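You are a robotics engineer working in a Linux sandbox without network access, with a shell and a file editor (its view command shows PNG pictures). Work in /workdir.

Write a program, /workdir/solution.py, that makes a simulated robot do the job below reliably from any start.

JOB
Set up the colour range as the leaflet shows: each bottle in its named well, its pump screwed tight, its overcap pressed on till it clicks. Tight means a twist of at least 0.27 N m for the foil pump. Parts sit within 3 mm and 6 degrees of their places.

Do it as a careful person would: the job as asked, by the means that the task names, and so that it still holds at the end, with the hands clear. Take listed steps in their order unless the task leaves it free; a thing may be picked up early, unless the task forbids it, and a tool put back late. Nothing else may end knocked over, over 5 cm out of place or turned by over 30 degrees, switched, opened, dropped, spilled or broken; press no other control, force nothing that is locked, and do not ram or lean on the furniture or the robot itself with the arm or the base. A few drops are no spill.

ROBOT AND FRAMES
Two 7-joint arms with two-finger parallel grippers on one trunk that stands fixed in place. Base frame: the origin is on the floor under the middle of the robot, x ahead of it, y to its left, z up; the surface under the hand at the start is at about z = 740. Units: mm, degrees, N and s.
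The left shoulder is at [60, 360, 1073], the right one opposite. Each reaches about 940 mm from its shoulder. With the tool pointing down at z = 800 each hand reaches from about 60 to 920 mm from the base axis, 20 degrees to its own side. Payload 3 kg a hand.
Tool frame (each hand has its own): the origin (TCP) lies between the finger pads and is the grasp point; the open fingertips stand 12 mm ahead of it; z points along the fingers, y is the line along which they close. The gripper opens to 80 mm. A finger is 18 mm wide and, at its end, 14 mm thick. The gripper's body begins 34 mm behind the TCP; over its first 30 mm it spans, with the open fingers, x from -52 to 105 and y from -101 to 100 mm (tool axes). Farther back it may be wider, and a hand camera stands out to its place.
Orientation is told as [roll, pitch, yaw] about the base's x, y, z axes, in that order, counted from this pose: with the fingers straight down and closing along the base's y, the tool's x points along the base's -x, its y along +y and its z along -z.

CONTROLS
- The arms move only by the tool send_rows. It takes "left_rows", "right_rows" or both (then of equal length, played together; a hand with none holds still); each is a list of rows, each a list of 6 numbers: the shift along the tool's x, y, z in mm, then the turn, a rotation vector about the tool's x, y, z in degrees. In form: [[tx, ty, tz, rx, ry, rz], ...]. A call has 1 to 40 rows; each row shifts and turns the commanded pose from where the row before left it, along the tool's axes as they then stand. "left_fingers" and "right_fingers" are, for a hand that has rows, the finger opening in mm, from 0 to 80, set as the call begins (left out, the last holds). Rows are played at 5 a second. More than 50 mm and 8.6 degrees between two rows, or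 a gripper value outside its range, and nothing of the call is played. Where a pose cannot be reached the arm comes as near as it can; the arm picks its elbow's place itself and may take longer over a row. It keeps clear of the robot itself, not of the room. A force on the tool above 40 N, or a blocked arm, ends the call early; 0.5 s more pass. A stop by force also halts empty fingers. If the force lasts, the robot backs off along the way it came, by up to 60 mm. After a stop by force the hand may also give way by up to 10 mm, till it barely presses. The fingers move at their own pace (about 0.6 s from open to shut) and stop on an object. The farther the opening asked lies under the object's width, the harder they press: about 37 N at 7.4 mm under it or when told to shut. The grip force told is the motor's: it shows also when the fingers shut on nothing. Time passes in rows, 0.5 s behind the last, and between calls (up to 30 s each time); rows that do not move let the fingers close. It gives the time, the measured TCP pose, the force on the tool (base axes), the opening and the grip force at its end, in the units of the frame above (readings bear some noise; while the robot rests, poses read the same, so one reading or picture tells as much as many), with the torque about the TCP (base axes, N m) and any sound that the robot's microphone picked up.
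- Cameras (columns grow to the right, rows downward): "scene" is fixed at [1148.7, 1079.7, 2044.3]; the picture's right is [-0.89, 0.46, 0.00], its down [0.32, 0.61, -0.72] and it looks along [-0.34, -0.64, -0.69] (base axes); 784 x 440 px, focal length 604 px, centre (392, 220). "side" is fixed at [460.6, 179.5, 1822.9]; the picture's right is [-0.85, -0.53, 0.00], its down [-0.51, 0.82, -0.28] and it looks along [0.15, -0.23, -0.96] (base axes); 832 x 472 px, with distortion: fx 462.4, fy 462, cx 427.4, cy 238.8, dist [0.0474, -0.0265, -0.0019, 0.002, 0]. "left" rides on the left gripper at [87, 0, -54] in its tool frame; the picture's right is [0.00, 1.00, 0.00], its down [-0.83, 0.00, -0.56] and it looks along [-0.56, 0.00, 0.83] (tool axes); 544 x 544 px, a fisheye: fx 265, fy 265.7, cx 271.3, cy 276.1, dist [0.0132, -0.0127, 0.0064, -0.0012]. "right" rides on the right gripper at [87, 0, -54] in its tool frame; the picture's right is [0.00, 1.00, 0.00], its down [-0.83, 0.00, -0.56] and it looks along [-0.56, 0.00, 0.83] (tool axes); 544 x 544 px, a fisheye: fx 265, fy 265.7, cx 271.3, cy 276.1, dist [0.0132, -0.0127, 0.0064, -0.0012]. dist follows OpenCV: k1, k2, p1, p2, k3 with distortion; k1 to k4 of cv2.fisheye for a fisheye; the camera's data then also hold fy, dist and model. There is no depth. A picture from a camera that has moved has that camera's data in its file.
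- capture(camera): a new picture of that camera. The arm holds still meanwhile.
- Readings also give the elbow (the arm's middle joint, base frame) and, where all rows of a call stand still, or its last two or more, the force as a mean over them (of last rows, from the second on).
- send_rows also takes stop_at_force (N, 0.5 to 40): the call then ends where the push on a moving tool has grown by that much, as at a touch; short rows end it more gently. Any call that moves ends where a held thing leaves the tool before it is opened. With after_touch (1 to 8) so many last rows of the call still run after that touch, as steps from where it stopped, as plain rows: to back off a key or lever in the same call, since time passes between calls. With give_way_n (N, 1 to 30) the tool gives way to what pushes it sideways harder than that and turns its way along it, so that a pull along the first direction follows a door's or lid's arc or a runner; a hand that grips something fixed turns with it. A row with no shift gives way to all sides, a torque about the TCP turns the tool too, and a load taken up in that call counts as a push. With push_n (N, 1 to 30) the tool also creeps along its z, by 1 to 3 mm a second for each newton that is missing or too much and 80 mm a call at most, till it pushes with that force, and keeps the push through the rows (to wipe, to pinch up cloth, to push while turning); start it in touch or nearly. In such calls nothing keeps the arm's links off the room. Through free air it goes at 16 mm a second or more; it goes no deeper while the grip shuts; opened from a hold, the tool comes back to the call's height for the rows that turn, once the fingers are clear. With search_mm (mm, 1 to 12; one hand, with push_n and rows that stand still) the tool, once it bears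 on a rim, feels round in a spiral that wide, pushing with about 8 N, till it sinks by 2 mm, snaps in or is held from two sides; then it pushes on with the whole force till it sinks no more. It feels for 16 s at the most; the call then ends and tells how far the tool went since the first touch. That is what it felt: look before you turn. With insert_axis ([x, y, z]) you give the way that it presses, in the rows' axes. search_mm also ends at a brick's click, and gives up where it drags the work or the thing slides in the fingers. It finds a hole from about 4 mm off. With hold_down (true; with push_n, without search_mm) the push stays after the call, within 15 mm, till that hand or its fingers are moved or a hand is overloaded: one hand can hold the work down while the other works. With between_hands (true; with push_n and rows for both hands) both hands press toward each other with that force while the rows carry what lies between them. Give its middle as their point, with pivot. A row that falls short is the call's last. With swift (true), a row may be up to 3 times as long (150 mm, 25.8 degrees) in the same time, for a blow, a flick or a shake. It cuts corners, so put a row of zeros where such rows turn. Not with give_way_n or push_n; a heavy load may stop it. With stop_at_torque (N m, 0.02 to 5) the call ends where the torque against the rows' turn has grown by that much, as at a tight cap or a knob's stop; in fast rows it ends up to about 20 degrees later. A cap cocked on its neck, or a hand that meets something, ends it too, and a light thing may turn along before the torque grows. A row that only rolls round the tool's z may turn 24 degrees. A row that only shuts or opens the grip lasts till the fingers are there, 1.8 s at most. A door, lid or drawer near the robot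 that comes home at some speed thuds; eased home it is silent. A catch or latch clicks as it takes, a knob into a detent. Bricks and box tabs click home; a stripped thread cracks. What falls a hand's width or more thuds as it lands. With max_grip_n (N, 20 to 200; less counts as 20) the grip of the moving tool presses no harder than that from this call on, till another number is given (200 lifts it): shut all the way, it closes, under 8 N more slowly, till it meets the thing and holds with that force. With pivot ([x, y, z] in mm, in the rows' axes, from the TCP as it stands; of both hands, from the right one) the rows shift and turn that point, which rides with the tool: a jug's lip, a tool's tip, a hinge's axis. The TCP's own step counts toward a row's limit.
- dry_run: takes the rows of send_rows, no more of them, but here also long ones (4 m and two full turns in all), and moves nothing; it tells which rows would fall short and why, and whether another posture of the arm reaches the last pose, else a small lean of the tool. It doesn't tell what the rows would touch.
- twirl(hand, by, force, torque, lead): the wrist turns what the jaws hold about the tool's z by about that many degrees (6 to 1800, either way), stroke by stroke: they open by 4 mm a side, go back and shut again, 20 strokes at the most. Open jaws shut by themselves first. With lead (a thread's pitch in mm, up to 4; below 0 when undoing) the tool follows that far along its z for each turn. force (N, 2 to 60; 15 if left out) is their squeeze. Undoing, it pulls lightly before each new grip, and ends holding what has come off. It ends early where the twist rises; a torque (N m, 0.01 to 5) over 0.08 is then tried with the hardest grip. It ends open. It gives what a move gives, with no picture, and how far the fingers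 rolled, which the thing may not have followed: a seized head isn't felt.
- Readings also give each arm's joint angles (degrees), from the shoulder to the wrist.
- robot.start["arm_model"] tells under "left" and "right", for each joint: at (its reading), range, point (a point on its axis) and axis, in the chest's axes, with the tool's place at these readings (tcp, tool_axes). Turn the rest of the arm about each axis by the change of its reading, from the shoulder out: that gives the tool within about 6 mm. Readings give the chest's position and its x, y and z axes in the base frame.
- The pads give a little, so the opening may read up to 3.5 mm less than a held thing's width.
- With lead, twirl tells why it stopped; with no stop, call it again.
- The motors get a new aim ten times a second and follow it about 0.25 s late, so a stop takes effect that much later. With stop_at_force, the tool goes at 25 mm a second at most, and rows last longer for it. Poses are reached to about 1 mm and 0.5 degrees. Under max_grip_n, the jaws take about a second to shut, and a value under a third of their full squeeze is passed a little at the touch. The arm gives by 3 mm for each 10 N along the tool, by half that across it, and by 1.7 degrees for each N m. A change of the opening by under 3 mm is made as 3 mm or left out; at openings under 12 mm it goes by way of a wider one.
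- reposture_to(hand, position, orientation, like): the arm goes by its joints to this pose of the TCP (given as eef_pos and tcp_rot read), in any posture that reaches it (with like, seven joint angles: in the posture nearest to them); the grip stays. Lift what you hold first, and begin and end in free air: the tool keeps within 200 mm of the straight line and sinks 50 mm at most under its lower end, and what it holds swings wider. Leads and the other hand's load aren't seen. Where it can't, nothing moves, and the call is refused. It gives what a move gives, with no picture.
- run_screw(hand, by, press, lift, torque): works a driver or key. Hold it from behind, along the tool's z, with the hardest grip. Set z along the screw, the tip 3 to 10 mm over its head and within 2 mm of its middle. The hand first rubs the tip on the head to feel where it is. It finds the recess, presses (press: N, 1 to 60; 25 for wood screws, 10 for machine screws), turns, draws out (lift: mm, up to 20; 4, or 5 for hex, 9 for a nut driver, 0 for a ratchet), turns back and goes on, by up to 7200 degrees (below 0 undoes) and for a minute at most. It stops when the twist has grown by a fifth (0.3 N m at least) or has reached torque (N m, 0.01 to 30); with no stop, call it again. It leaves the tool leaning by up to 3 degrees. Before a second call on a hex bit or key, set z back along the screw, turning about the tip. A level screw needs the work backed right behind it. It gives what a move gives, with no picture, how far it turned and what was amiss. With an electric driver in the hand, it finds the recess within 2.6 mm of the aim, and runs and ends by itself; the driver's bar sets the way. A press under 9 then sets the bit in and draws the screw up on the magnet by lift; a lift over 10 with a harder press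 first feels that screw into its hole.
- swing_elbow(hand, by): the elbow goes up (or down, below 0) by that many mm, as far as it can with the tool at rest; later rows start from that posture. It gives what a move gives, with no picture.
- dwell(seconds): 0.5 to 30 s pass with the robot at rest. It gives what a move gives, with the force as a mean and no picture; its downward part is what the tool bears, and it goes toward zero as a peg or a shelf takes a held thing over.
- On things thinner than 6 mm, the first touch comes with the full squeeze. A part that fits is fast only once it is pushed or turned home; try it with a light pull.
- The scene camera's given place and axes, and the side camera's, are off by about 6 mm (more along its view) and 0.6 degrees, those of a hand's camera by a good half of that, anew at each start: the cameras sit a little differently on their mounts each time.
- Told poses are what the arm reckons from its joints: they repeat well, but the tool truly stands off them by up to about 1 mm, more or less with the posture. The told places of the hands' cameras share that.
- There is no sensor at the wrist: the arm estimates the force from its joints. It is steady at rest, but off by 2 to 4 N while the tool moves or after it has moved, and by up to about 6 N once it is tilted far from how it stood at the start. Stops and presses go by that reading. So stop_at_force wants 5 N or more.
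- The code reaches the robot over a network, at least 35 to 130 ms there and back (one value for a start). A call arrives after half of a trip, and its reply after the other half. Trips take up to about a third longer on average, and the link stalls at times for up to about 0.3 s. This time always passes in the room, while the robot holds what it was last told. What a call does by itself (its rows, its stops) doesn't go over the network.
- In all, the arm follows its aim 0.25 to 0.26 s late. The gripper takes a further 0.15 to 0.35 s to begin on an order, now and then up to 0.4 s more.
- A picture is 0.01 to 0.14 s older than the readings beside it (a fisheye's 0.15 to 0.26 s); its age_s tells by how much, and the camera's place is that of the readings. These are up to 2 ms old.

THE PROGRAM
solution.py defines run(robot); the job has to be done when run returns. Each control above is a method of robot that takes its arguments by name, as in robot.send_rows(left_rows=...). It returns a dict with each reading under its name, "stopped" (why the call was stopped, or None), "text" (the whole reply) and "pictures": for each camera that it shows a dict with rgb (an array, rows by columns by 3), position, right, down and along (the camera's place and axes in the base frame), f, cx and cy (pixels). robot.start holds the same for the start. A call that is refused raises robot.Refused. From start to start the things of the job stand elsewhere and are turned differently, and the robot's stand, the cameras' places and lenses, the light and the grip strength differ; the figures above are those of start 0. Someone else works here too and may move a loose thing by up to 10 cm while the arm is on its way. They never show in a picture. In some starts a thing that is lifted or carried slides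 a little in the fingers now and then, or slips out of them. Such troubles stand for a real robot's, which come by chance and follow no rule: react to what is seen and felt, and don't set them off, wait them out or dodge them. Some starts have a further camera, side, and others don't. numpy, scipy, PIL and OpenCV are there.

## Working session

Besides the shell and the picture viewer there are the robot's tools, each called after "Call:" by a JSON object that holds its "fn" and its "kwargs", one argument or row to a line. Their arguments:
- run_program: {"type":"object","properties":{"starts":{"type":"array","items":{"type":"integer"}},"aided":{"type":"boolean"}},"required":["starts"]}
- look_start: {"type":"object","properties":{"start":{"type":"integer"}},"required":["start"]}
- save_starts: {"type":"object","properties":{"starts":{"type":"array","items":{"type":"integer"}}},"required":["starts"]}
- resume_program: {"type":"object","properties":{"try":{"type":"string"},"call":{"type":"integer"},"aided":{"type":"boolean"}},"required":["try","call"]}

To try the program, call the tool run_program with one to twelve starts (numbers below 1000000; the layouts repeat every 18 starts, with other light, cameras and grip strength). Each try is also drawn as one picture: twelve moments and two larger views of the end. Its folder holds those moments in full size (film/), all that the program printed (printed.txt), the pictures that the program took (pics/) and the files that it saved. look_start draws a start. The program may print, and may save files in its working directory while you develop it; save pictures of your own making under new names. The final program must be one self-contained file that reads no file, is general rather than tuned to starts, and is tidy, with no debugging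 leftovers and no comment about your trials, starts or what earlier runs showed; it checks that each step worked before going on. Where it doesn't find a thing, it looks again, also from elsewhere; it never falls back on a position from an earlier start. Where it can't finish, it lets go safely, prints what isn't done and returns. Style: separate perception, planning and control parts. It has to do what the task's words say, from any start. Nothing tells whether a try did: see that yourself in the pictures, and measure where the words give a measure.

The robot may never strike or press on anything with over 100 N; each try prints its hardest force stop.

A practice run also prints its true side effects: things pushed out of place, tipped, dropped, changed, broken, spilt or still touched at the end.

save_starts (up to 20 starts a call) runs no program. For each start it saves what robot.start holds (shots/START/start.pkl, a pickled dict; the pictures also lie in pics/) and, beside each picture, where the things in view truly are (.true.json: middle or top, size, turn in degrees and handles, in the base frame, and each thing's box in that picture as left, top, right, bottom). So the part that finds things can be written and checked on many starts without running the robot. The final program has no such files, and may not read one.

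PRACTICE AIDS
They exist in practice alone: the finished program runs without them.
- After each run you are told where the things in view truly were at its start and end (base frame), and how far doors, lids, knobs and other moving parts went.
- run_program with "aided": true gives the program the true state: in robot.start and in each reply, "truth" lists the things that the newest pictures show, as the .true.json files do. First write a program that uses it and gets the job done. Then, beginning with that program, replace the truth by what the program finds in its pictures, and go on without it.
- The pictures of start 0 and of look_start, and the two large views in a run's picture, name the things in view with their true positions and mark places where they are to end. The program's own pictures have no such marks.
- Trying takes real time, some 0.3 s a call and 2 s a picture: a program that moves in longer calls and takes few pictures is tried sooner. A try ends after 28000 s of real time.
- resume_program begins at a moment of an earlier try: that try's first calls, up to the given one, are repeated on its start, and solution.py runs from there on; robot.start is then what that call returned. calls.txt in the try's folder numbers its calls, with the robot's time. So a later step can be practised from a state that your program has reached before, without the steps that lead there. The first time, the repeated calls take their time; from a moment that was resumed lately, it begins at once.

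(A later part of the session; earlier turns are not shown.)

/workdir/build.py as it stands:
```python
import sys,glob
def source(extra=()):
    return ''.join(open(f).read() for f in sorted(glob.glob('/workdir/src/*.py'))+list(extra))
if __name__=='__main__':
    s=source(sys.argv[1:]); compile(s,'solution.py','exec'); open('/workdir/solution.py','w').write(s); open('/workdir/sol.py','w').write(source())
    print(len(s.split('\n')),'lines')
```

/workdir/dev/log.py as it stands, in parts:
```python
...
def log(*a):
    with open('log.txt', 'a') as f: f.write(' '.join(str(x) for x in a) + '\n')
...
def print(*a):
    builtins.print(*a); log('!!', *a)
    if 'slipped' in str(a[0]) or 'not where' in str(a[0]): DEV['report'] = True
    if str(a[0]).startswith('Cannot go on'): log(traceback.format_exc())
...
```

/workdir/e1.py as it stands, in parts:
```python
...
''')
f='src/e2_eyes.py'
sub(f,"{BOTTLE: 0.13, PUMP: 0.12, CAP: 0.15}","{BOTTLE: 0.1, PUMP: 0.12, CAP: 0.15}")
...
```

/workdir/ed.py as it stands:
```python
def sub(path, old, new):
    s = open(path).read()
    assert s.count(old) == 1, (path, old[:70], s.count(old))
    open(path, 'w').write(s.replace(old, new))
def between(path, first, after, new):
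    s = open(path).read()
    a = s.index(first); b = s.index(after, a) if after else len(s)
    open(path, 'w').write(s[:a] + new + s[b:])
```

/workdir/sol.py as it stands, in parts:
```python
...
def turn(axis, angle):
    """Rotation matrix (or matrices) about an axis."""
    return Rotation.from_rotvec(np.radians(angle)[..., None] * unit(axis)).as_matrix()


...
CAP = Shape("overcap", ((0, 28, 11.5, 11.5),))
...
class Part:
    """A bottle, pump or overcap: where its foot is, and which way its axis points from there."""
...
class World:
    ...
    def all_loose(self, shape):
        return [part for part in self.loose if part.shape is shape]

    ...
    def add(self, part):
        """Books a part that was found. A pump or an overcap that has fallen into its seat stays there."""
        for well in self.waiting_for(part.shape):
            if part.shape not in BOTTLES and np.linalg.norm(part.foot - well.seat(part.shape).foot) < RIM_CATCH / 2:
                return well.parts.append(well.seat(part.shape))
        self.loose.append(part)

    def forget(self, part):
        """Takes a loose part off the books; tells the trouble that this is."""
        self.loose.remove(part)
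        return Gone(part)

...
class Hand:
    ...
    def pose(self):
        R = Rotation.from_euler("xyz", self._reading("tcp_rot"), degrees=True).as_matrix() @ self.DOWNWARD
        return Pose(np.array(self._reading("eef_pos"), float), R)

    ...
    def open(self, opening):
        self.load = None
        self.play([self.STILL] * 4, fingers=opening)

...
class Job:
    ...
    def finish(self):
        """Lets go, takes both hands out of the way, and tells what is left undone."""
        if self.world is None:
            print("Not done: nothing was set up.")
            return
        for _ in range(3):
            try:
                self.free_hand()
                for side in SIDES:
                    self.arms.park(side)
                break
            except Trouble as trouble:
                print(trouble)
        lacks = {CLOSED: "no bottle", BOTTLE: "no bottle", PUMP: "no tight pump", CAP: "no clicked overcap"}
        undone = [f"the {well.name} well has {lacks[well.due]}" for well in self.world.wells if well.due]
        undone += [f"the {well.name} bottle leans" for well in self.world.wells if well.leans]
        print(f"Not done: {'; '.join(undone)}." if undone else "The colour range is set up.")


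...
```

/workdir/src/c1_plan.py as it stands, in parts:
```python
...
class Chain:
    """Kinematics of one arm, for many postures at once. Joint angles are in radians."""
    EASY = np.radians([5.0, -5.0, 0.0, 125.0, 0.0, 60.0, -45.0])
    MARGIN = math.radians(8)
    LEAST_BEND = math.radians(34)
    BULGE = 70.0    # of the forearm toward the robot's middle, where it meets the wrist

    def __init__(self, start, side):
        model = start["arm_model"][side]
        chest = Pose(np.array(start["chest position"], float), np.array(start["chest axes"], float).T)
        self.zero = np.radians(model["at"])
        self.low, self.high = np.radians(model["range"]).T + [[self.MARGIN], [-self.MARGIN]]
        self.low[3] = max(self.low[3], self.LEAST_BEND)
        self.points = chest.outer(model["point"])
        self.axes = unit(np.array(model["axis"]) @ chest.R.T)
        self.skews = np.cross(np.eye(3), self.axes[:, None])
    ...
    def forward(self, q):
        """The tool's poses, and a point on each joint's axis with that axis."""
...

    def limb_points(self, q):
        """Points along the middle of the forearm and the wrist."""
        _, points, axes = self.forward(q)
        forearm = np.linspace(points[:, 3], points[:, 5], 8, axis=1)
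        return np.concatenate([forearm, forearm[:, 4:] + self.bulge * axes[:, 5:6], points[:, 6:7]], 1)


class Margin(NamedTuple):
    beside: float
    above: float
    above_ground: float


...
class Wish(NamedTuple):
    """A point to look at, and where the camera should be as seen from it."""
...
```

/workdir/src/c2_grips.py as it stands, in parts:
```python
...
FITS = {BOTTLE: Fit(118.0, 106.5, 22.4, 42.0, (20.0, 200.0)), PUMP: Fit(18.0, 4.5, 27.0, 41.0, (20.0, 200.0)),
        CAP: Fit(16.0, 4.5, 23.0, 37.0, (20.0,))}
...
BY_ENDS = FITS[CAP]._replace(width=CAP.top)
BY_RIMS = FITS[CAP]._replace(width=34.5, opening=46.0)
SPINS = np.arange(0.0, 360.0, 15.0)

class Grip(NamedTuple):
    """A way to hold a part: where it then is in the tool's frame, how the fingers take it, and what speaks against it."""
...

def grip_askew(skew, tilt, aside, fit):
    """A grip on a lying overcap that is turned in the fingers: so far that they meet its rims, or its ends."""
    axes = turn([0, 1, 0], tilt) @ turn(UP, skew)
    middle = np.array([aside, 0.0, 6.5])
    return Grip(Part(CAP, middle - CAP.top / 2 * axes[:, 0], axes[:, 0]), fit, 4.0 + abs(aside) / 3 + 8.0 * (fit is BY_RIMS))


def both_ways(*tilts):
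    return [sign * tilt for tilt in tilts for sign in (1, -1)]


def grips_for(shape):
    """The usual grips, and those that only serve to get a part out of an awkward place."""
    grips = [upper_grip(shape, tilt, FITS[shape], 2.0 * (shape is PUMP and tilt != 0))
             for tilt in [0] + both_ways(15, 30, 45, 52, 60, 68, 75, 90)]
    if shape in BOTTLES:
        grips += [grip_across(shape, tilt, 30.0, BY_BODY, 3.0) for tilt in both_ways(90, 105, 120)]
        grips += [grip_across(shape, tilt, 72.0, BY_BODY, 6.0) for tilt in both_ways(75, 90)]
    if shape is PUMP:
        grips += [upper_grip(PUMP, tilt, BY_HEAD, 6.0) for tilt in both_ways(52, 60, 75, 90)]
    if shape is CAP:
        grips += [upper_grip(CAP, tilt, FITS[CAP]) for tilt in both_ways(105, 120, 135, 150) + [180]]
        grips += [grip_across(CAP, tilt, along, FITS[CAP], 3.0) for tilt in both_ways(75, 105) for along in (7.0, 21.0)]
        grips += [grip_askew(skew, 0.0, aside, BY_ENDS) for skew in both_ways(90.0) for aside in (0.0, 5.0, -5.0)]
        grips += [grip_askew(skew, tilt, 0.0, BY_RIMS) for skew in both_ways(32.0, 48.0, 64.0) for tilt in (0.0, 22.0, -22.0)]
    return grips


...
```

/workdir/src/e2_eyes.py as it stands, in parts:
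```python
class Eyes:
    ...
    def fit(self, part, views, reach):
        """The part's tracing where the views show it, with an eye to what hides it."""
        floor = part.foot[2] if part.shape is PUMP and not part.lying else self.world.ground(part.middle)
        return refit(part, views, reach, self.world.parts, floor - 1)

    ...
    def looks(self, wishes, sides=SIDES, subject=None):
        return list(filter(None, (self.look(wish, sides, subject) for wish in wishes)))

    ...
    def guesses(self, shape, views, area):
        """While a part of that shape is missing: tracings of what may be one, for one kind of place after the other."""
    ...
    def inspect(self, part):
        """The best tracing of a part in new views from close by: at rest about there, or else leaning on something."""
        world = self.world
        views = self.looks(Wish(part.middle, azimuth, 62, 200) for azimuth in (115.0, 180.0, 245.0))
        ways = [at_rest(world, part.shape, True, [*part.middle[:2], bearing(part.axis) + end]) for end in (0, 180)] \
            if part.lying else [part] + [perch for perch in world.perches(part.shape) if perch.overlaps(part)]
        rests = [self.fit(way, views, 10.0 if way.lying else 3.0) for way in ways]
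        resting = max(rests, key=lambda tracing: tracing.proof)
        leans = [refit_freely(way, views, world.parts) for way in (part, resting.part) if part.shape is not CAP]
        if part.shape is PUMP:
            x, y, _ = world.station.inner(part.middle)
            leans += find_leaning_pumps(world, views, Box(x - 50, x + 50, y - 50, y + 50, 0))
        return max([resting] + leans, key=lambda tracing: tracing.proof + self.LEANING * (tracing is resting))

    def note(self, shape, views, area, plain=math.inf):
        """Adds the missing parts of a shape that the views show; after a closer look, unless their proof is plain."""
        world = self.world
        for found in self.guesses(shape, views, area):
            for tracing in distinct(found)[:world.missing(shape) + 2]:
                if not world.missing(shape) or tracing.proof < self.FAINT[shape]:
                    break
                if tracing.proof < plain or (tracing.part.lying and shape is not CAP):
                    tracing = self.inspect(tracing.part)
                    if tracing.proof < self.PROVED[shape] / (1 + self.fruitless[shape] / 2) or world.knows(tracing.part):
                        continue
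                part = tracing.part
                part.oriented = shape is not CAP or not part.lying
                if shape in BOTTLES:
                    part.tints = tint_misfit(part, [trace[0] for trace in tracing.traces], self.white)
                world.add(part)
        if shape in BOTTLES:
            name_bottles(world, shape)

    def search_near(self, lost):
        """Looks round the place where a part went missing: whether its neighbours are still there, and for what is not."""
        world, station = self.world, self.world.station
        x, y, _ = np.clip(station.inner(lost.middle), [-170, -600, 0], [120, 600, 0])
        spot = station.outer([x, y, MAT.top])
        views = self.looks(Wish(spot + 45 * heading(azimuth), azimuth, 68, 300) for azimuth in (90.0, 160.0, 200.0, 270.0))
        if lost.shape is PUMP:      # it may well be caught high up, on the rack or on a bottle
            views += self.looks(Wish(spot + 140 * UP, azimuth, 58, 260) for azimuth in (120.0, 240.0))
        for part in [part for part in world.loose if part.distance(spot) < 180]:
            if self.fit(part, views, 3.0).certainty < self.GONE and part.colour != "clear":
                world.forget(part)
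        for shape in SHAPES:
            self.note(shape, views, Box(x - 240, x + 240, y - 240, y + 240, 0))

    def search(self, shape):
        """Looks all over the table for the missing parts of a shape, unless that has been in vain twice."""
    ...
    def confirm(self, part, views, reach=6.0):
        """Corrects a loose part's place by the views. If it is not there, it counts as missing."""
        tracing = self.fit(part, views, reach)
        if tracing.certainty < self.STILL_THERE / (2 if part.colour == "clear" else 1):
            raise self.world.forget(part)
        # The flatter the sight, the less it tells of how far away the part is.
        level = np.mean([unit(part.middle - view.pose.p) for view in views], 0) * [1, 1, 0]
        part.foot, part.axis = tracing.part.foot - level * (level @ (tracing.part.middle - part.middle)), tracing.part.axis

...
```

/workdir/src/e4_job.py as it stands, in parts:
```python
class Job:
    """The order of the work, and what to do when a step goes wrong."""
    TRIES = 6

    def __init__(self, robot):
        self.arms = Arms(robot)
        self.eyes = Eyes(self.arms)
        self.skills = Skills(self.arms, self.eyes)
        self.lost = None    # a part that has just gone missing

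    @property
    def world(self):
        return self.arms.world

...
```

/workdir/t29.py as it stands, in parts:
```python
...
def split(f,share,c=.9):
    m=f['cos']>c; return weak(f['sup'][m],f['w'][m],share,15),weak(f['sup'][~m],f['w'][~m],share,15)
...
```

```bash
cd /workdir; sed -n '1076,1134p' runs/039_start129/log.txt | sed -E "s/ r \[[^]]*\]//; s/ w [0-9.]+ g [0-9.]+//; s/\(right hand\): the//; s/ t [0-9.]+//" | cut -c1-215
```

```text
   pic 159 right
   stack clear 2 moved [0.4, 0.5] q 0.34 true-err [-0.4, 0.7, 0.5] tilt 0 yaw 109.0
   1017 r 4  p [605.7, -257.1, 909.4] q7 -194 F [-0.4, 1.3, 1.7] Tz 0.02 pump [606.0, -258.0, 835.0] bottle [606.0, -258.0] yaw 109.0 tilt 0 rel 304.0 
   1018 r 5 {'force': 7.0} p [605.9, -257.2, 889.7] q7 -195 F [-1.2, 1.3, 2.8] Tz 0.11 pump [606.0, -258.0, 835.0] bottle [606.0, -258.0] yaw 109.0 tilt 0 rel 304.0 
   1019 r 4 {'n': 20.0, 'fingers': 0.0} p [605.9, -257.0, 889.8] q7 -195 F [-1.3, 1.4, 2.8] Tz 0.11 pump [606.0, -258.0, 835.0] bottle [606.0, -258.0] yaw 109.0 tilt 0 rel 304.0 
   1020 r 4 {'n': 200.0, 'fingers': 0.0} p [605.9, -257.0, 889.8] q7 -195 F [-1.4, 1.3, 2.6] Tz 0.12 pump [606.0, -258.0, 835.0] bottle [606.0, -258.0] yaw 109.0 tilt 0 rel 304.0 
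   1021 r 4  p [606.7, -256.9, 889.4] q7 -195 F [-1.5, 0.4, 19.2] Tz 0.06 pump [606.0, -258.0, 835.0] bottle [606.0, -258.0] yaw 109.0 tilt 0 rel 304.0 
   1022 r 4  p [607.1, -256.7, 889.0] q7 -195 F [-2.1, -0.7, 31.8] Tz 0.07 pump [607.0, -257.0, 835.0] bottle [607.0, -257.0] yaw 109.0 tilt 0 rel 304.0 
   1023 r 2  p [606.3, -257.5, 888.1] q7 -195 F [-1.3, 1.5, 35.5] Tz 0.01 pump [606.0, -258.0, 835.0] bottle [606.0, -258.0] yaw 108.0 tilt 0 rel 304.0 
   1024 r 11  p [606.0, -257.9, 886.0] q7 -56 F [-0.4, 1.7, 35.9] Tz -0.06 pump [607.0, -257.0, 833.0] bottle [607.0, -257.0] yaw 106.0 tilt 0 rel 94.0 
   1025 r 11  p [605.9, -258.6, 885.1] q7 79 F [-2.3, 2.1, 6.2] Tz -0.16 pump [606.0, -259.0, 833.0] bottle [606.0, -259.0] yaw 104.0 tilt 1 rel 241.0 ['stopped in row 11  force on the tool passed its limit at 42 N 
   1026 r 1  p [605.3, -258.4, 885.2] q7 79 F [-1.3, -0.8, 3.8] Tz -0.17 pump [606.0, -258.0, 833.0] bottle [606.0, -258.0] yaw 104.0 tilt 1 rel 241.0 
   1027 r 4 {'fingers': 41.0} p [605.3, -258.5, 885.3] q7 79 F [-1.7, 0.0, -0.9] Tz -0.21 pump [606.0, -258.0, 833.0] bottle [606.0, -258.0] yaw 104.0 tilt 0 rel 242.0 
   1028 r 14  p [604.8, -257.4, 884.8] q7 -167 F [-0.9, 0.4, -0.2] Tz -0.14 pump [606.0, -258.0, 833.0] bottle [606.0, -258.0] yaw 104.0 tilt 0 rel 242.0 
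   1029 r 1  p [604.8, -257.3, 889.6] q7 -166 F [-2.4, 0.3, -0.6] Tz -0.23 pump [606.0, -258.0, 833.0] bottle [606.0, -258.0] yaw 104.0 tilt 0 rel 242.0 
   1030 r 2 {'force': 7.0} p [604.6, -257.3, 887.2] q7 -167 F [-2.5, 1.6, 0.8] Tz 0.02 pump [606.0, -258.0, 833.0] bottle [606.0, -258.0] yaw 104.0 tilt 0 rel 242.0 
   1031 r 4 {'n': 20.0, 'fingers': 0.0} p [604.6, -257.3, 887.3] q7 -167 F [-2.5, 1.7, 0.8] Tz 0.02 pump [606.0, -258.0, 833.0] bottle [606.0, -258.0] yaw 104.0 tilt 0 rel 242.0 
   1032 r 4 {'n': 200.0, 'fingers': 0.0} p [604.6, -257.3, 887.3] q7 -167 F [-2.5, 1.7, 1.0] Tz 0.01 pump [606.0, -258.0, 833.0] bottle [606.0, -258.0] yaw 104.0 tilt 0 rel 242.0 
   1033 r 4  p [606.3, -256.6, 886.9] q7 -167 F [-3.5, -1.4, 15.8] Tz 0.02 pump [607.0, -257.0, 832.0] bottle [607.0, -257.0] yaw 103.0 tilt 1 rel 241.0 
   1034 r 4  p [607.8, -256.1, 886.3] q7 -168 F [-6.1, -1.7, 33.1] Tz 0.05 pump [608.0, -257.0, 832.0] bottle [608.0, -257.0] yaw 103.0 tilt 1 rel 242.0 
   1035 r 2  p [605.4, -256.9, 885.3] q7 -168 F [-3.4, 0.2, 31.8] Tz 0.09 pump [607.0, -257.0, 832.0] bottle [607.0, -257.0] yaw 102.0 tilt 0 rel 242.0 
   1036 r 2  p [605.2, -257.3, 885.3] q7 -168 F [-2.1, 1.0, 33.6] Tz 0.07 pump [607.0, -257.0, 832.0] bottle [607.0, -257.0] yaw 102.0 tilt 0 rel 242.0 
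   1037 r 10  p [605.6, -256.7, 883.6] q7 -42 F [-0.1, 0.5, 36.6] Tz -0.01 pump [606.0, -258.0, 831.0] bottle [606.0, -258.0] yaw 99.0 tilt 1 rel 16.0 
   1038 r 10  p [606.1, -258.0, 883.6] q7 10 F [-0.7, 0.7, 4.7] Tz -0.05 pump [606.0, -258.0, 831.0] bottle [606.0, -258.0] yaw 104.0 tilt 0 rel 79.0 ['stopped in row 6  force on the tool passed its limit at 40 N (t
   1039 r 1  p [605.4, -257.9, 883.6] q7 10 F [-0.8, -0.4, 3.8] Tz 0.05 pump [605.0, -258.0, 831.0] bottle [605.0, -258.0] yaw 104.0 tilt 0 rel 79.0 
   1040 r 4 {'fingers': 41.0} p [605.2, -257.4, 883.3] q7 10 F [-2.2, 1.6, 0.2] Tz 0.05 pump [605.0, -257.0, 831.0] bottle [605.0, -257.0] yaw 104.0 tilt 1 rel 79.0 
   1041 r 11  p [604.6, -257.5, 882.8] q7 -175 F [-0.4, 0.1, -1.4] Tz -0.07 pump [605.0, -257.0, 831.0] bottle [605.0, -257.0] yaw 104.0 tilt 0 rel 79.0 
   1042 r 1  p [604.7, -257.4, 888.7] q7 -174 F [-1.2, -0.5, -0.6] Tz -0.22 pump [605.0, -257.0, 831.0] bottle [605.0, -257.0] yaw 104.0 tilt 0 rel 79.0 
   1043 r 2 {'force': 7.0} p [604.7, -257.5, 886.8] q7 -174 F [-1.0, 0.2, -1.3] Tz -0.22 pump [605.0, -257.0, 831.0] bottle [605.0, -257.0] yaw 104.0 tilt 0 rel 79.0 
   1044 r 4 {'n': 20.0, 'fingers': 0.0} p [604.8, -257.6, 886.8] q7 -174 F [-0.6, 0.1, -1.3] Tz -0.23 pump [605.0, -257.0, 831.0] bottle [605.0, -257.0] yaw 104.0 tilt 0 rel 79.0 
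   1045 r 4 {'n': 200.0, 'fingers': 0.0} p [604.8, -257.6, 886.8] q7 -174 F [-0.8, 0.3, -1.1] Tz -0.22 pump [605.0, -257.0, 831.0] bottle [605.0, -257.0] yaw 104.0 tilt 0 rel 79.0 
   1046 r 4  p [606.7, -256.9, 886.3] q7 -174 F [-3.2, -1.5, 17.8] Tz -0.23 pump [607.0, -257.0, 831.0] bottle [607.0, -257.0] yaw 104.0 tilt 1 rel 79.0 
   1047 r 3  p [606.9, -256.5, 886.0] q7 -174 F [-4.0, -1.3, 31.0] Tz -0.22 pump [607.0, -257.0, 830.0] bottle [607.0, -257.0] yaw 104.0 tilt 1 rel 79.0 
   1048 r 2  p [605.7, -257.0, 885.9] q7 -174 F [-0.2, 0.6, 30.7] Tz -0.21 pump [606.0, -257.0, 830.0] bottle [606.0, -257.0] yaw 104.0 tilt 0 rel 79.0 
   1049 r 10  p [605.4, -257.6, 882.7] q7 -46 F [-1.6, 2.6, 30.5] Tz 0.24 pump [605.0, -258.0, 830.0] bottle [605.0, -258.0] yaw 7.0 tilt 0 rel 112.0 
   1050 r 10  p [604.8, -258.5, 882.6] q7 79 F [-0.8, 1.0, 35.1] Tz -0.12 pump [606.0, -258.0, 830.0] bottle [606.0, -258.0] yaw -131.0 tilt 1 rel 114.0 
   1051 r 3  p [604.9, -258.6, 883.2] q7 80 F [-0.6, 0.3, -1.0] Tz -0.22 pump [605.0, -258.0, 831.0] bottle [605.0, -258.0] yaw -131.0 tilt 0 rel 114.0 
   1052 r 1  p [605.3, -257.3, 884.1] q7 80 F [-0.6, 1.3, -1.8] Tz -0.25 pump [605.0, -257.0, 832.0] bottle [605.0, -257.0] yaw -131.0 tilt 0 rel 114.0 
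   1053 r 4 {'fingers': 41.0} p [605.3, -257.3, 884.1] q7 80 F [-0.5, 1.3, -1.8] Tz -0.25 pump [605.0, -256.0, 831.0] bottle [605.0, -256.0] yaw -131.0 tilt 0 rel 114.0 
   1054 r 14  p [605.3, -257.1, 884.0] q7 -166 F [-0.1, 0.5, 0.4] Tz 0.01 pump [605.0, -256.0, 831.0] bottle [605.0, -256.0] yaw -131.0 tilt 0 rel 114.0 
   1055 r 1  p [604.9, -257.6, 887.2] q7 -166 F [-0.7, 1.4, -0.5] Tz -0.01 pump [605.0, -256.0, 831.0] bottle [605.0, -256.0] yaw -131.0 tilt 0 rel 114.0 
   1056 r 2 {'force': 7.0} p [605.0, -257.5, 885.7] q7 -166 F [-0.3, 1.6, 0.5] Tz 0.03 pump [605.0, -256.0, 831.0] bottle [605.0, -256.0] yaw -131.0 tilt 0 rel 114.0 
   1057 r 4 {'n': 20.0, 'fingers': 0.0} p [605.0, -257.4, 885.7] q7 -166 F [-0.2, 1.4, 0.5] Tz 0.03 pump [605.0, -257.0, 831.0] bottle [605.0, -257.0] yaw -131.0 tilt 1 rel 114.0 
   1058 r 4 {'n': 200.0, 'fingers': 0.0} p [605.0, -257.5, 885.7] q7 -166 F [0.2, 2.3, 2.7] Tz 0.06 pump [605.0, -257.0, 831.0] bottle [605.0, -257.0] yaw -131.0 tilt 1 rel 114.0 
   1059 r 4  p [605.8, -257.3, 884.7] q7 -166 F [-1.5, -0.1, 19.3] Tz 0.07 pump [606.0, -257.0, 830.0] bottle [606.0, -257.0] yaw -131.0 tilt 0 rel 114.0 
   1060 r 4  p [607.0, -256.6, 884.4] q7 -167 F [-2.2, -1.6, 32.4] Tz 0.13 pump [607.0, -257.0, 830.0] bottle [607.0, -257.0] yaw -131.0 tilt 1 rel 113.0 
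   1061 r 2  p [606.2, -257.0, 883.6] q7 -167 F [-1.6, -2.0, 34.4] Tz 0.14 pump [606.0, -257.0, 830.0] bottle [606.0, -257.0] yaw -131.0 tilt 0 rel 113.0 
   1062 r 8 {'torque': 0.3} p [605.7, -257.4, 881.2] q7 -130 F [-2.1, -1.2, 32.1] Tz 0.04 pump [606.0, -257.0, 830.0] bottle [606.0, -257.0] yaw -162.0 tilt 0 rel 113.0 
   1063 r 2  p [605.4, -257.2, 881.2] q7 -130 F [-0.9, -1.9, 34.9] Tz 0.0 pump [606.0, -257.0, 830.0] bottle [606.0, -257.0] yaw -162.0 tilt 0 rel 113.0 
   1064 r 8  p [605.2, -257.9, 881.5] q7 -54 F [-2.1, 2.1, 6.3] Tz 0.06 pump [606.0, -258.0, 831.0] bottle [606.0, -258.0] yaw 116.0 tilt 0 rel 113.0 ['stopped in row 7  force on the tool passed its limit at 40 N (t
   1065 r 4  p [605.9, -257.9, 881.2] q7 -54 F [-6.5, 0.2, 24.7] Tz -0.08 pump [607.0, -258.0, 830.0] bottle [607.0, -258.0] yaw 116.0 tilt 0 rel 114.0 
   1066 r 3  p [606.0, -257.2, 881.0] q7 -54 F [-5.9, 0.6, 37.8] Tz -0.08 pump [607.0, -257.0, 830.0] bottle [607.0, -257.0] yaw 116.0 tilt 0 rel 114.0 
   1067 r 8  p [606.6, -257.1, 881.5] q7 4 F [-3.1, 1.0, 7.6] Tz -0.15 pump [607.0, -257.0, 830.0] bottle [607.0, -257.0] yaw 54.0 tilt 0 rel 116.0 ['stopped in row 6  force on the tool passed its limit at 40 N (the
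   1068 r 1  p [606.3, -257.6, 881.6] q7 3 F [-0.8, 0.9, 4.6] Tz -0.04 pump [607.0, -258.0, 831.0] bottle [607.0, -258.0] yaw 54.0 tilt 0 rel 116.0 
   1069 r 4 {'fingers': 41.0} p [606.1, -258.3, 881.6] q7 3 F [0.7, 1.5, 0.3] Tz -0.07 pump [606.0, -257.0, 831.0] bottle [606.0, -257.0] yaw 55.0 tilt 0 rel 116.0 
   1070 r 10  p [605.4, -257.5, 881.1] q7 -174 F [-1.1, 0.8, -0.3] Tz -0.05 pump [606.0, -257.0, 831.0] bottle [606.0, -257.0] yaw 55.0 tilt 0 rel 116.0 
   1071 r 1  p [604.4, -258.2, 886.0] q7 -174 F [0.1, 1.9, -0.7] Tz -0.19 pump [606.0, -257.0, 831.0] bottle [606.0, -257.0] yaw 55.0 tilt 0 rel 116.0 
   1072 r 2 {'force': 7.0} p [604.4, -257.7, 884.6] q7 -174 F [-0.9, 0.8, 0.1] Tz -0.17 pump [606.0, -257.0, 831.0] bottle [606.0, -257.0] yaw 55.0 tilt 0 rel 116.0 
   1073 r 4 {'n': 20.0, 'fingers': 0.0} p [605.0, -257.4, 884.9] q7 -173 F [-0.1, 0.1, 0.0] Tz -0.1 pump [607.0, -257.0, 831.0] bottle [607.0, -257.0] yaw 55.0 tilt 0 rel 116.0 
```

```bash
cd /workdir; sed -n '1135,1152p' runs/039_start129/log.txt | sed -E "s/ r \[[^]]*\]//; s/ w [0-9.]+ g [0-9.]+//; s/\(right hand\): the//; s/ t [0-9.]+//; s/pump \[[^]]*\] bottle \[[^]]*\]//" | cut -c1-235; python - <<'E'
import glob,re,collections
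# number of torque probes per pump, over all aided logs
C=collections.Counter()
for f in sorted(glob.glob('/workdir/runs/03*/log.txt')):
    n=None
    for l in open(f):
        if '> screw' in l:
            if n is not None: C[n]+=1
            n=0
        if "{'torque'" in l and n is not None: n+=1
    if n is not None: C[n]+=1
print(C)
E
```

```text
   1074 r 4 {'n': 200.0, 'fingers': 0.0} p [604.8, -257.2, 884.9] q7 -173 F [-0.1, -0.3, 0.9] Tz -0.13  yaw 55.0 tilt 0 rel 116.0 
   1075 r 4  p [605.9, -256.4, 884.4] q7 -173 F [-1.9, -0.9, 18.8] Tz -0.02  yaw 55.0 tilt 0 rel 116.0 
   1076 r 4  p [607.0, -256.4, 884.1] q7 -174 F [-4.5, -0.5, 30.9] Tz -0.05  yaw 55.0 tilt 1 rel 116.0 
   1077 r 2  p [606.7, -256.8, 883.9] q7 -174 F [-3.1, 0.0, 34.3] Tz -0.04  yaw 55.0 tilt 1 rel 116.0 
   1078 r 2  p [604.9, -257.0, 883.7] q7 -174 F [1.7, -0.4, 31.2] Tz 0.01  yaw 55.0 tilt 0 rel 116.0 
   1079 r 2  p [605.1, -257.3, 882.9] q7 -174 F [2.6, 0.8, 33.7] Tz 0.01  yaw 55.0 tilt 0 rel 116.0 
   1080 r 8 {'torque': 0.3} p [605.8, -257.0, 883.1] q7 -170 F [-1.9, -0.3, 5.5] Tz 0.04  yaw 53.0 tilt 0 rel 116.0 ['stopped in row 3  torque grew by the amount asked; the commanded pose is now the measured one']
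   1081 r 4  p [606.8, -257.3, 882.6] q7 -171 F [-2.8, 0.2, 22.4] Tz 0.07  yaw 53.0 tilt 1 rel 116.0 
   1082 r 3  p [606.7, -257.0, 882.5] q7 -170 F [-4.0, -0.8, 32.9] Tz 0.08  yaw 53.0 tilt 1 rel 116.0 
   1083 r 2  p [606.0, -256.9, 882.6] q7 -170 F [-1.7, -1.2, 34.4] Tz 0.1  yaw 53.0 tilt 0 rel 116.0 
   1084 r 5  p [605.8, -256.6, 882.3] q7 -133 F [-2.5, -2.2, 32.6] Tz 0.07  yaw 14.0 tilt 0 rel 116.0 
   1085 r 5  p [606.1, -256.5, 882.1] q7 -96 F [-0.9, 1.2, 33.6] Tz -0.1  yaw -16.0 tilt 1 rel 116.0 
   1086 r 3  p [607.2, -256.4, 882.6] q7 -97 F [0.4, 0.8, 4.2] Tz -0.17  yaw -16.0 tilt 1 rel 116.0 
   1087 r 1  p [606.4, -257.2, 882.7] q7 -97 F [-0.3, 3.0, 2.6] Tz -0.12  yaw -16.0 tilt 2 rel 116.0 
   1088 r 4 {'fingers': 41.0} p [604.9, -258.0, 881.8] q7 -97 F [-0.7, 0.6, 2.3] Tz -0.07  yaw -15.0 tilt 0 rel 116.0 
   1089 r 4  p [604.4, -258.2, 926.6] q7 -93 F [-1.6, 0.4, -1.1] Tz -0.28  yaw -15.0 tilt 0 rel 116.0 
> fit_cap black
   elbow_up right [ 47.  15. -37. 126.  14.  43. -93.] -> [ 14.  12.  -3. 126.   1.  42. -84.]
Counter({1: 186, 2: 12})
```

```bash
cd /workdir; export OMP_NUM_THREADS=1; cp -r src src_v8; python - <<'E'
from ed import *
# 1. limb variants
sub('src/c1_plan.py','''    BULGE = 70.0    # of the forearm toward the robot's middle, where it meets the wrist
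''','''    BULGE = 70.0    # of the forearm toward the robot's middle, where it meets the wrist
    STRAY = 22.0    # how far round the tool the wrist may stand off the plan, since the arm places its elbow itself
''')
between('src/c1_plan.py','    def limb_points','class Margin','''    def limb_points(self, q):
        """Points along the middle of the forearm and the wrist."""
        _, points, axes = self.forward(q)
        forearm, flange = np.linspace(points[:, 3], points[:, 5], 8, axis=1), points[:, 6:7]
        bulge = forearm[:, 4:] + self.bulge * axes[:, 5:6]
        wrist = np.stack([forearm[:, -1], bulge[:, -1]], 1) - flange
        strayed = [flange + wrist @ turn(axes[:, 6], angle) for angle in (self.STRAY, -self.STRAY)]
        return np.concatenate([forearm, bulge, flange, *strayed], 1)


''')
# 5. no diagonal grips
sub('src/c2_grips.py','''BY_RIMS = FITS[CAP]._replace(width=34.5, opening=46.0)
''','')
between('src/c2_grips.py','def grip_askew','def both_ways','''def grip_by_ends(way, aside):
    """A grip on the two ends of a lying overcap."""
    axis = np.array([0.0, way, 0.0])
    return Grip(Part(CAP, [aside, 0.0, 6.5] - CAP.top / 2 * axis, axis), BY_ENDS, 4.0 + abs(aside) / 3)


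''')
between('src/c2_grips.py','        grips += [grip_askew(skew, 0.0','    return grips','''        grips += [grip_by_ends(way, aside) for way in both_ways(1.0) for aside in (0.0, 5.0, -5.0)]
''')
# 4.
sub('src/e4_job.py','TRIES = 6','TRIES = 8')
# 3.
sub('src/e2_eyes.py','''        if tracing.certainty < self.STILL_THERE / (2 if part.colour == "clear" else 1):
''','''        faint = part.colour == "clear" or np.linalg.norm(part.middle - views[-1].pose.p) > 7 * part.shape.top
        if tracing.certainty < self.STILL_THERE / (1 + faint):
''')
# 2.
sub('src/e2_eyes.py','''        world = self.world
        for found in self.guesses(shape, views, area):''','''        world = self.world
        doubles = world.all_loose(shape)
        for found in self.guesses(shape, views, area):''')
sub('src/e2_eyes.py','''self.white)
                world.add(part)''','''self.white)
                    while doubles:
                        self.recheck(doubles.pop())
                world.add(part)''')
sub('src/e2_eyes.py','''    def search_near(self, lost):''','''    def recheck(self, bottle):
        """Forgets a known bottle that is no longer in its place: it may be the one that has turned up elsewhere."""
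        views = self.looks(Wish(bottle.middle, azimuth, 62, 200) for azimuth in (135.0, 225.0))
        if views and self.fit(bottle, views, 3.0).certainty < self.GONE:
            self.world.forget(bottle)

    def search_near(self, lost):''')
E
python build.py; python - <<'E'
# what far-look certainties do caps get when present / absent?
import glob,re,numpy as np
pres=[];absn=[]
for f in sorted(glob.glob('/workdir/runs/0[23]*/log.txt')):
    L=open(f).read().split('\n')
    for i,l in enumerate(L):
        if re.search(r'> (pick T\(|orient )overcap',l):
            for m in L[i+1:i+25]:
                if 'refit overcap' in m:
                    q=float(re.search(r' q ([-0-9.]+)',m).group(1)); e=re.search(r'true-err \[(.*?)\]',m)
                    if e: (pres if np.linalg.norm([float(x) for x in e.group(1).split(',')])<6 else absn).append(q)
                    break
print(len(pres),sorted(pres)[:12],sorted(absn))
E
```

```text
2625 lines
604 [0.03, 0.06, 0.08, 0.09, 0.09, 0.09, 0.09, 0.1, 0.11, 0.13, 0.13, 0.13] [-0.03, -0.01, 0.0, 0.01, 0.01, 0.04, 0.07, 0.07, 0.07, 0.08, 0.09, 0.09, 0.09, 0.1, 0.11, 0.17]
```

```bash
cd /workdir; export OMP_NUM_THREADS=1; python - <<'E'
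import glob,re,numpy as np
Q={}
for f in sorted(glob.glob('/workdir/runs/0[23]*/log.txt')):
    tag=''
    for l in open(f):
        if l.startswith('>'): tag=l.split()[1]
        if 'refit clear bottle' in l:
            q=float(re.search(r' q ([-0-9.]+)',l).group(1)); Q.setdefault(tag,[]).append(q)
for k,v in Q.items(): print(k,len(v),sorted(v)[:14])
E
(python jobsim.py 0 1 2 3 4 5 6 7 8 > j1.txt 2>&1 &  python jobsim.py 9 10 11 12 13 14 15 16 17 > j2.txt 2>&1; wait); cat j1.txt j2.txt | sed -E 's/\[[^]]*\]//g; s/The colour range is set up/OK/' | cut -c1-200
```

```text
pick 182 [0.0, 0.07, 0.09, 0.09, 0.1, 0.1, 0.1, 0.11, 0.11, 0.11, 0.11, 0.12, 0.12, 0.12]
let_stand 2 [0.11, 0.15]
insert 1 [0.02]
search_near 5 [0.15, 0.18, 0.19, 0.21, 0.23]
0 o* b b b b b p p p p RP p RP o RP o o o o* o RP !!OK. rows 2713 calls 387 bad 0 t 26
1 b b b b b* b RP p p RP p p p RP o o o o o* o RP !!OK. rows 2892 calls 393 bad 0 t 27
2 o* b b b b b p p p p RP p o RP o RP o o o* o !!OK. rows 2774 calls 389 bad 0 t 27
3 b b b b b p p p RP p p RP o o RP o* o o RP o* o !!OK. rows 2670 calls 388 bad 0 t 34
4 b b b b b p p p RP p p o o o* o o* o RP o* o !!OK. rows 2805 calls 396 bad 0 t 36
5 b b b b* b b RP RP p p RP p p p o o RP o o o* o !!OK. rows 2917 calls 392 bad 0 t 28
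6 b b b b b p p RP p p p RP o o o RP o o !!OK. rows 2626 calls 367 bad 0 t 18
7 o* b b b b b p p p p RP p o o o* o RP o* o o* o RP !!OK. rows 2966 calls 412 bad 0 t 50
8 b* o* o* b b b b RP b p p p p p RP o RP o o RP RP o o RP !!OK. rows 2846 calls 406 bad 0 t 32
9 o* b b b b b p p RP p p p o RP o o RP o* o o* o !!OK. rows 2760 calls 399 bad 0 t 38
10 b b b b b p p RP p p p o o o RP o o* o RP !!OK. rows 2686 calls 376 bad 0 t 24
11 b b b b b p p p p RP p o o RP o* o RP o* o RP o RP !!OK. rows 2698 calls 391 bad 0 t 33
12 b b b b b p p p RP p p o o RP o RP o o !!OK. rows 2696 calls 369 bad 0 t 19
13 b b b b b p p p RP p p RP o RP o o o* o o* o RP !!OK. rows 2674 calls 388 bad 0 t 32
14 o* b b b b b* b p p p p RP p o RP o RP o o RP o !!OK. rows 2773 calls 392 bad 0 t 26
15 b b b b RP b p p p RP p p o RP o o o o RP !!OK. rows 2732 calls 371 bad 0 t 17
16 b b b b b* b p p p RP p p o o* o RP o* o RP o* o RP o* o RP !!OK. rows 3101 calls 424 bad 0 t 51
17 b b b b b p p RP p p p RP o RP o RP o RP o* o RP o* o RP !!OK. rows 2760 calls 387 bad 0 t 33
```

```bash
cd /workdir; python build.py dev/log.py; df -h /workdir | tail -1
```

```text
2772 lines
/dev/vda        252G  8.3G   73G  11% /
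```

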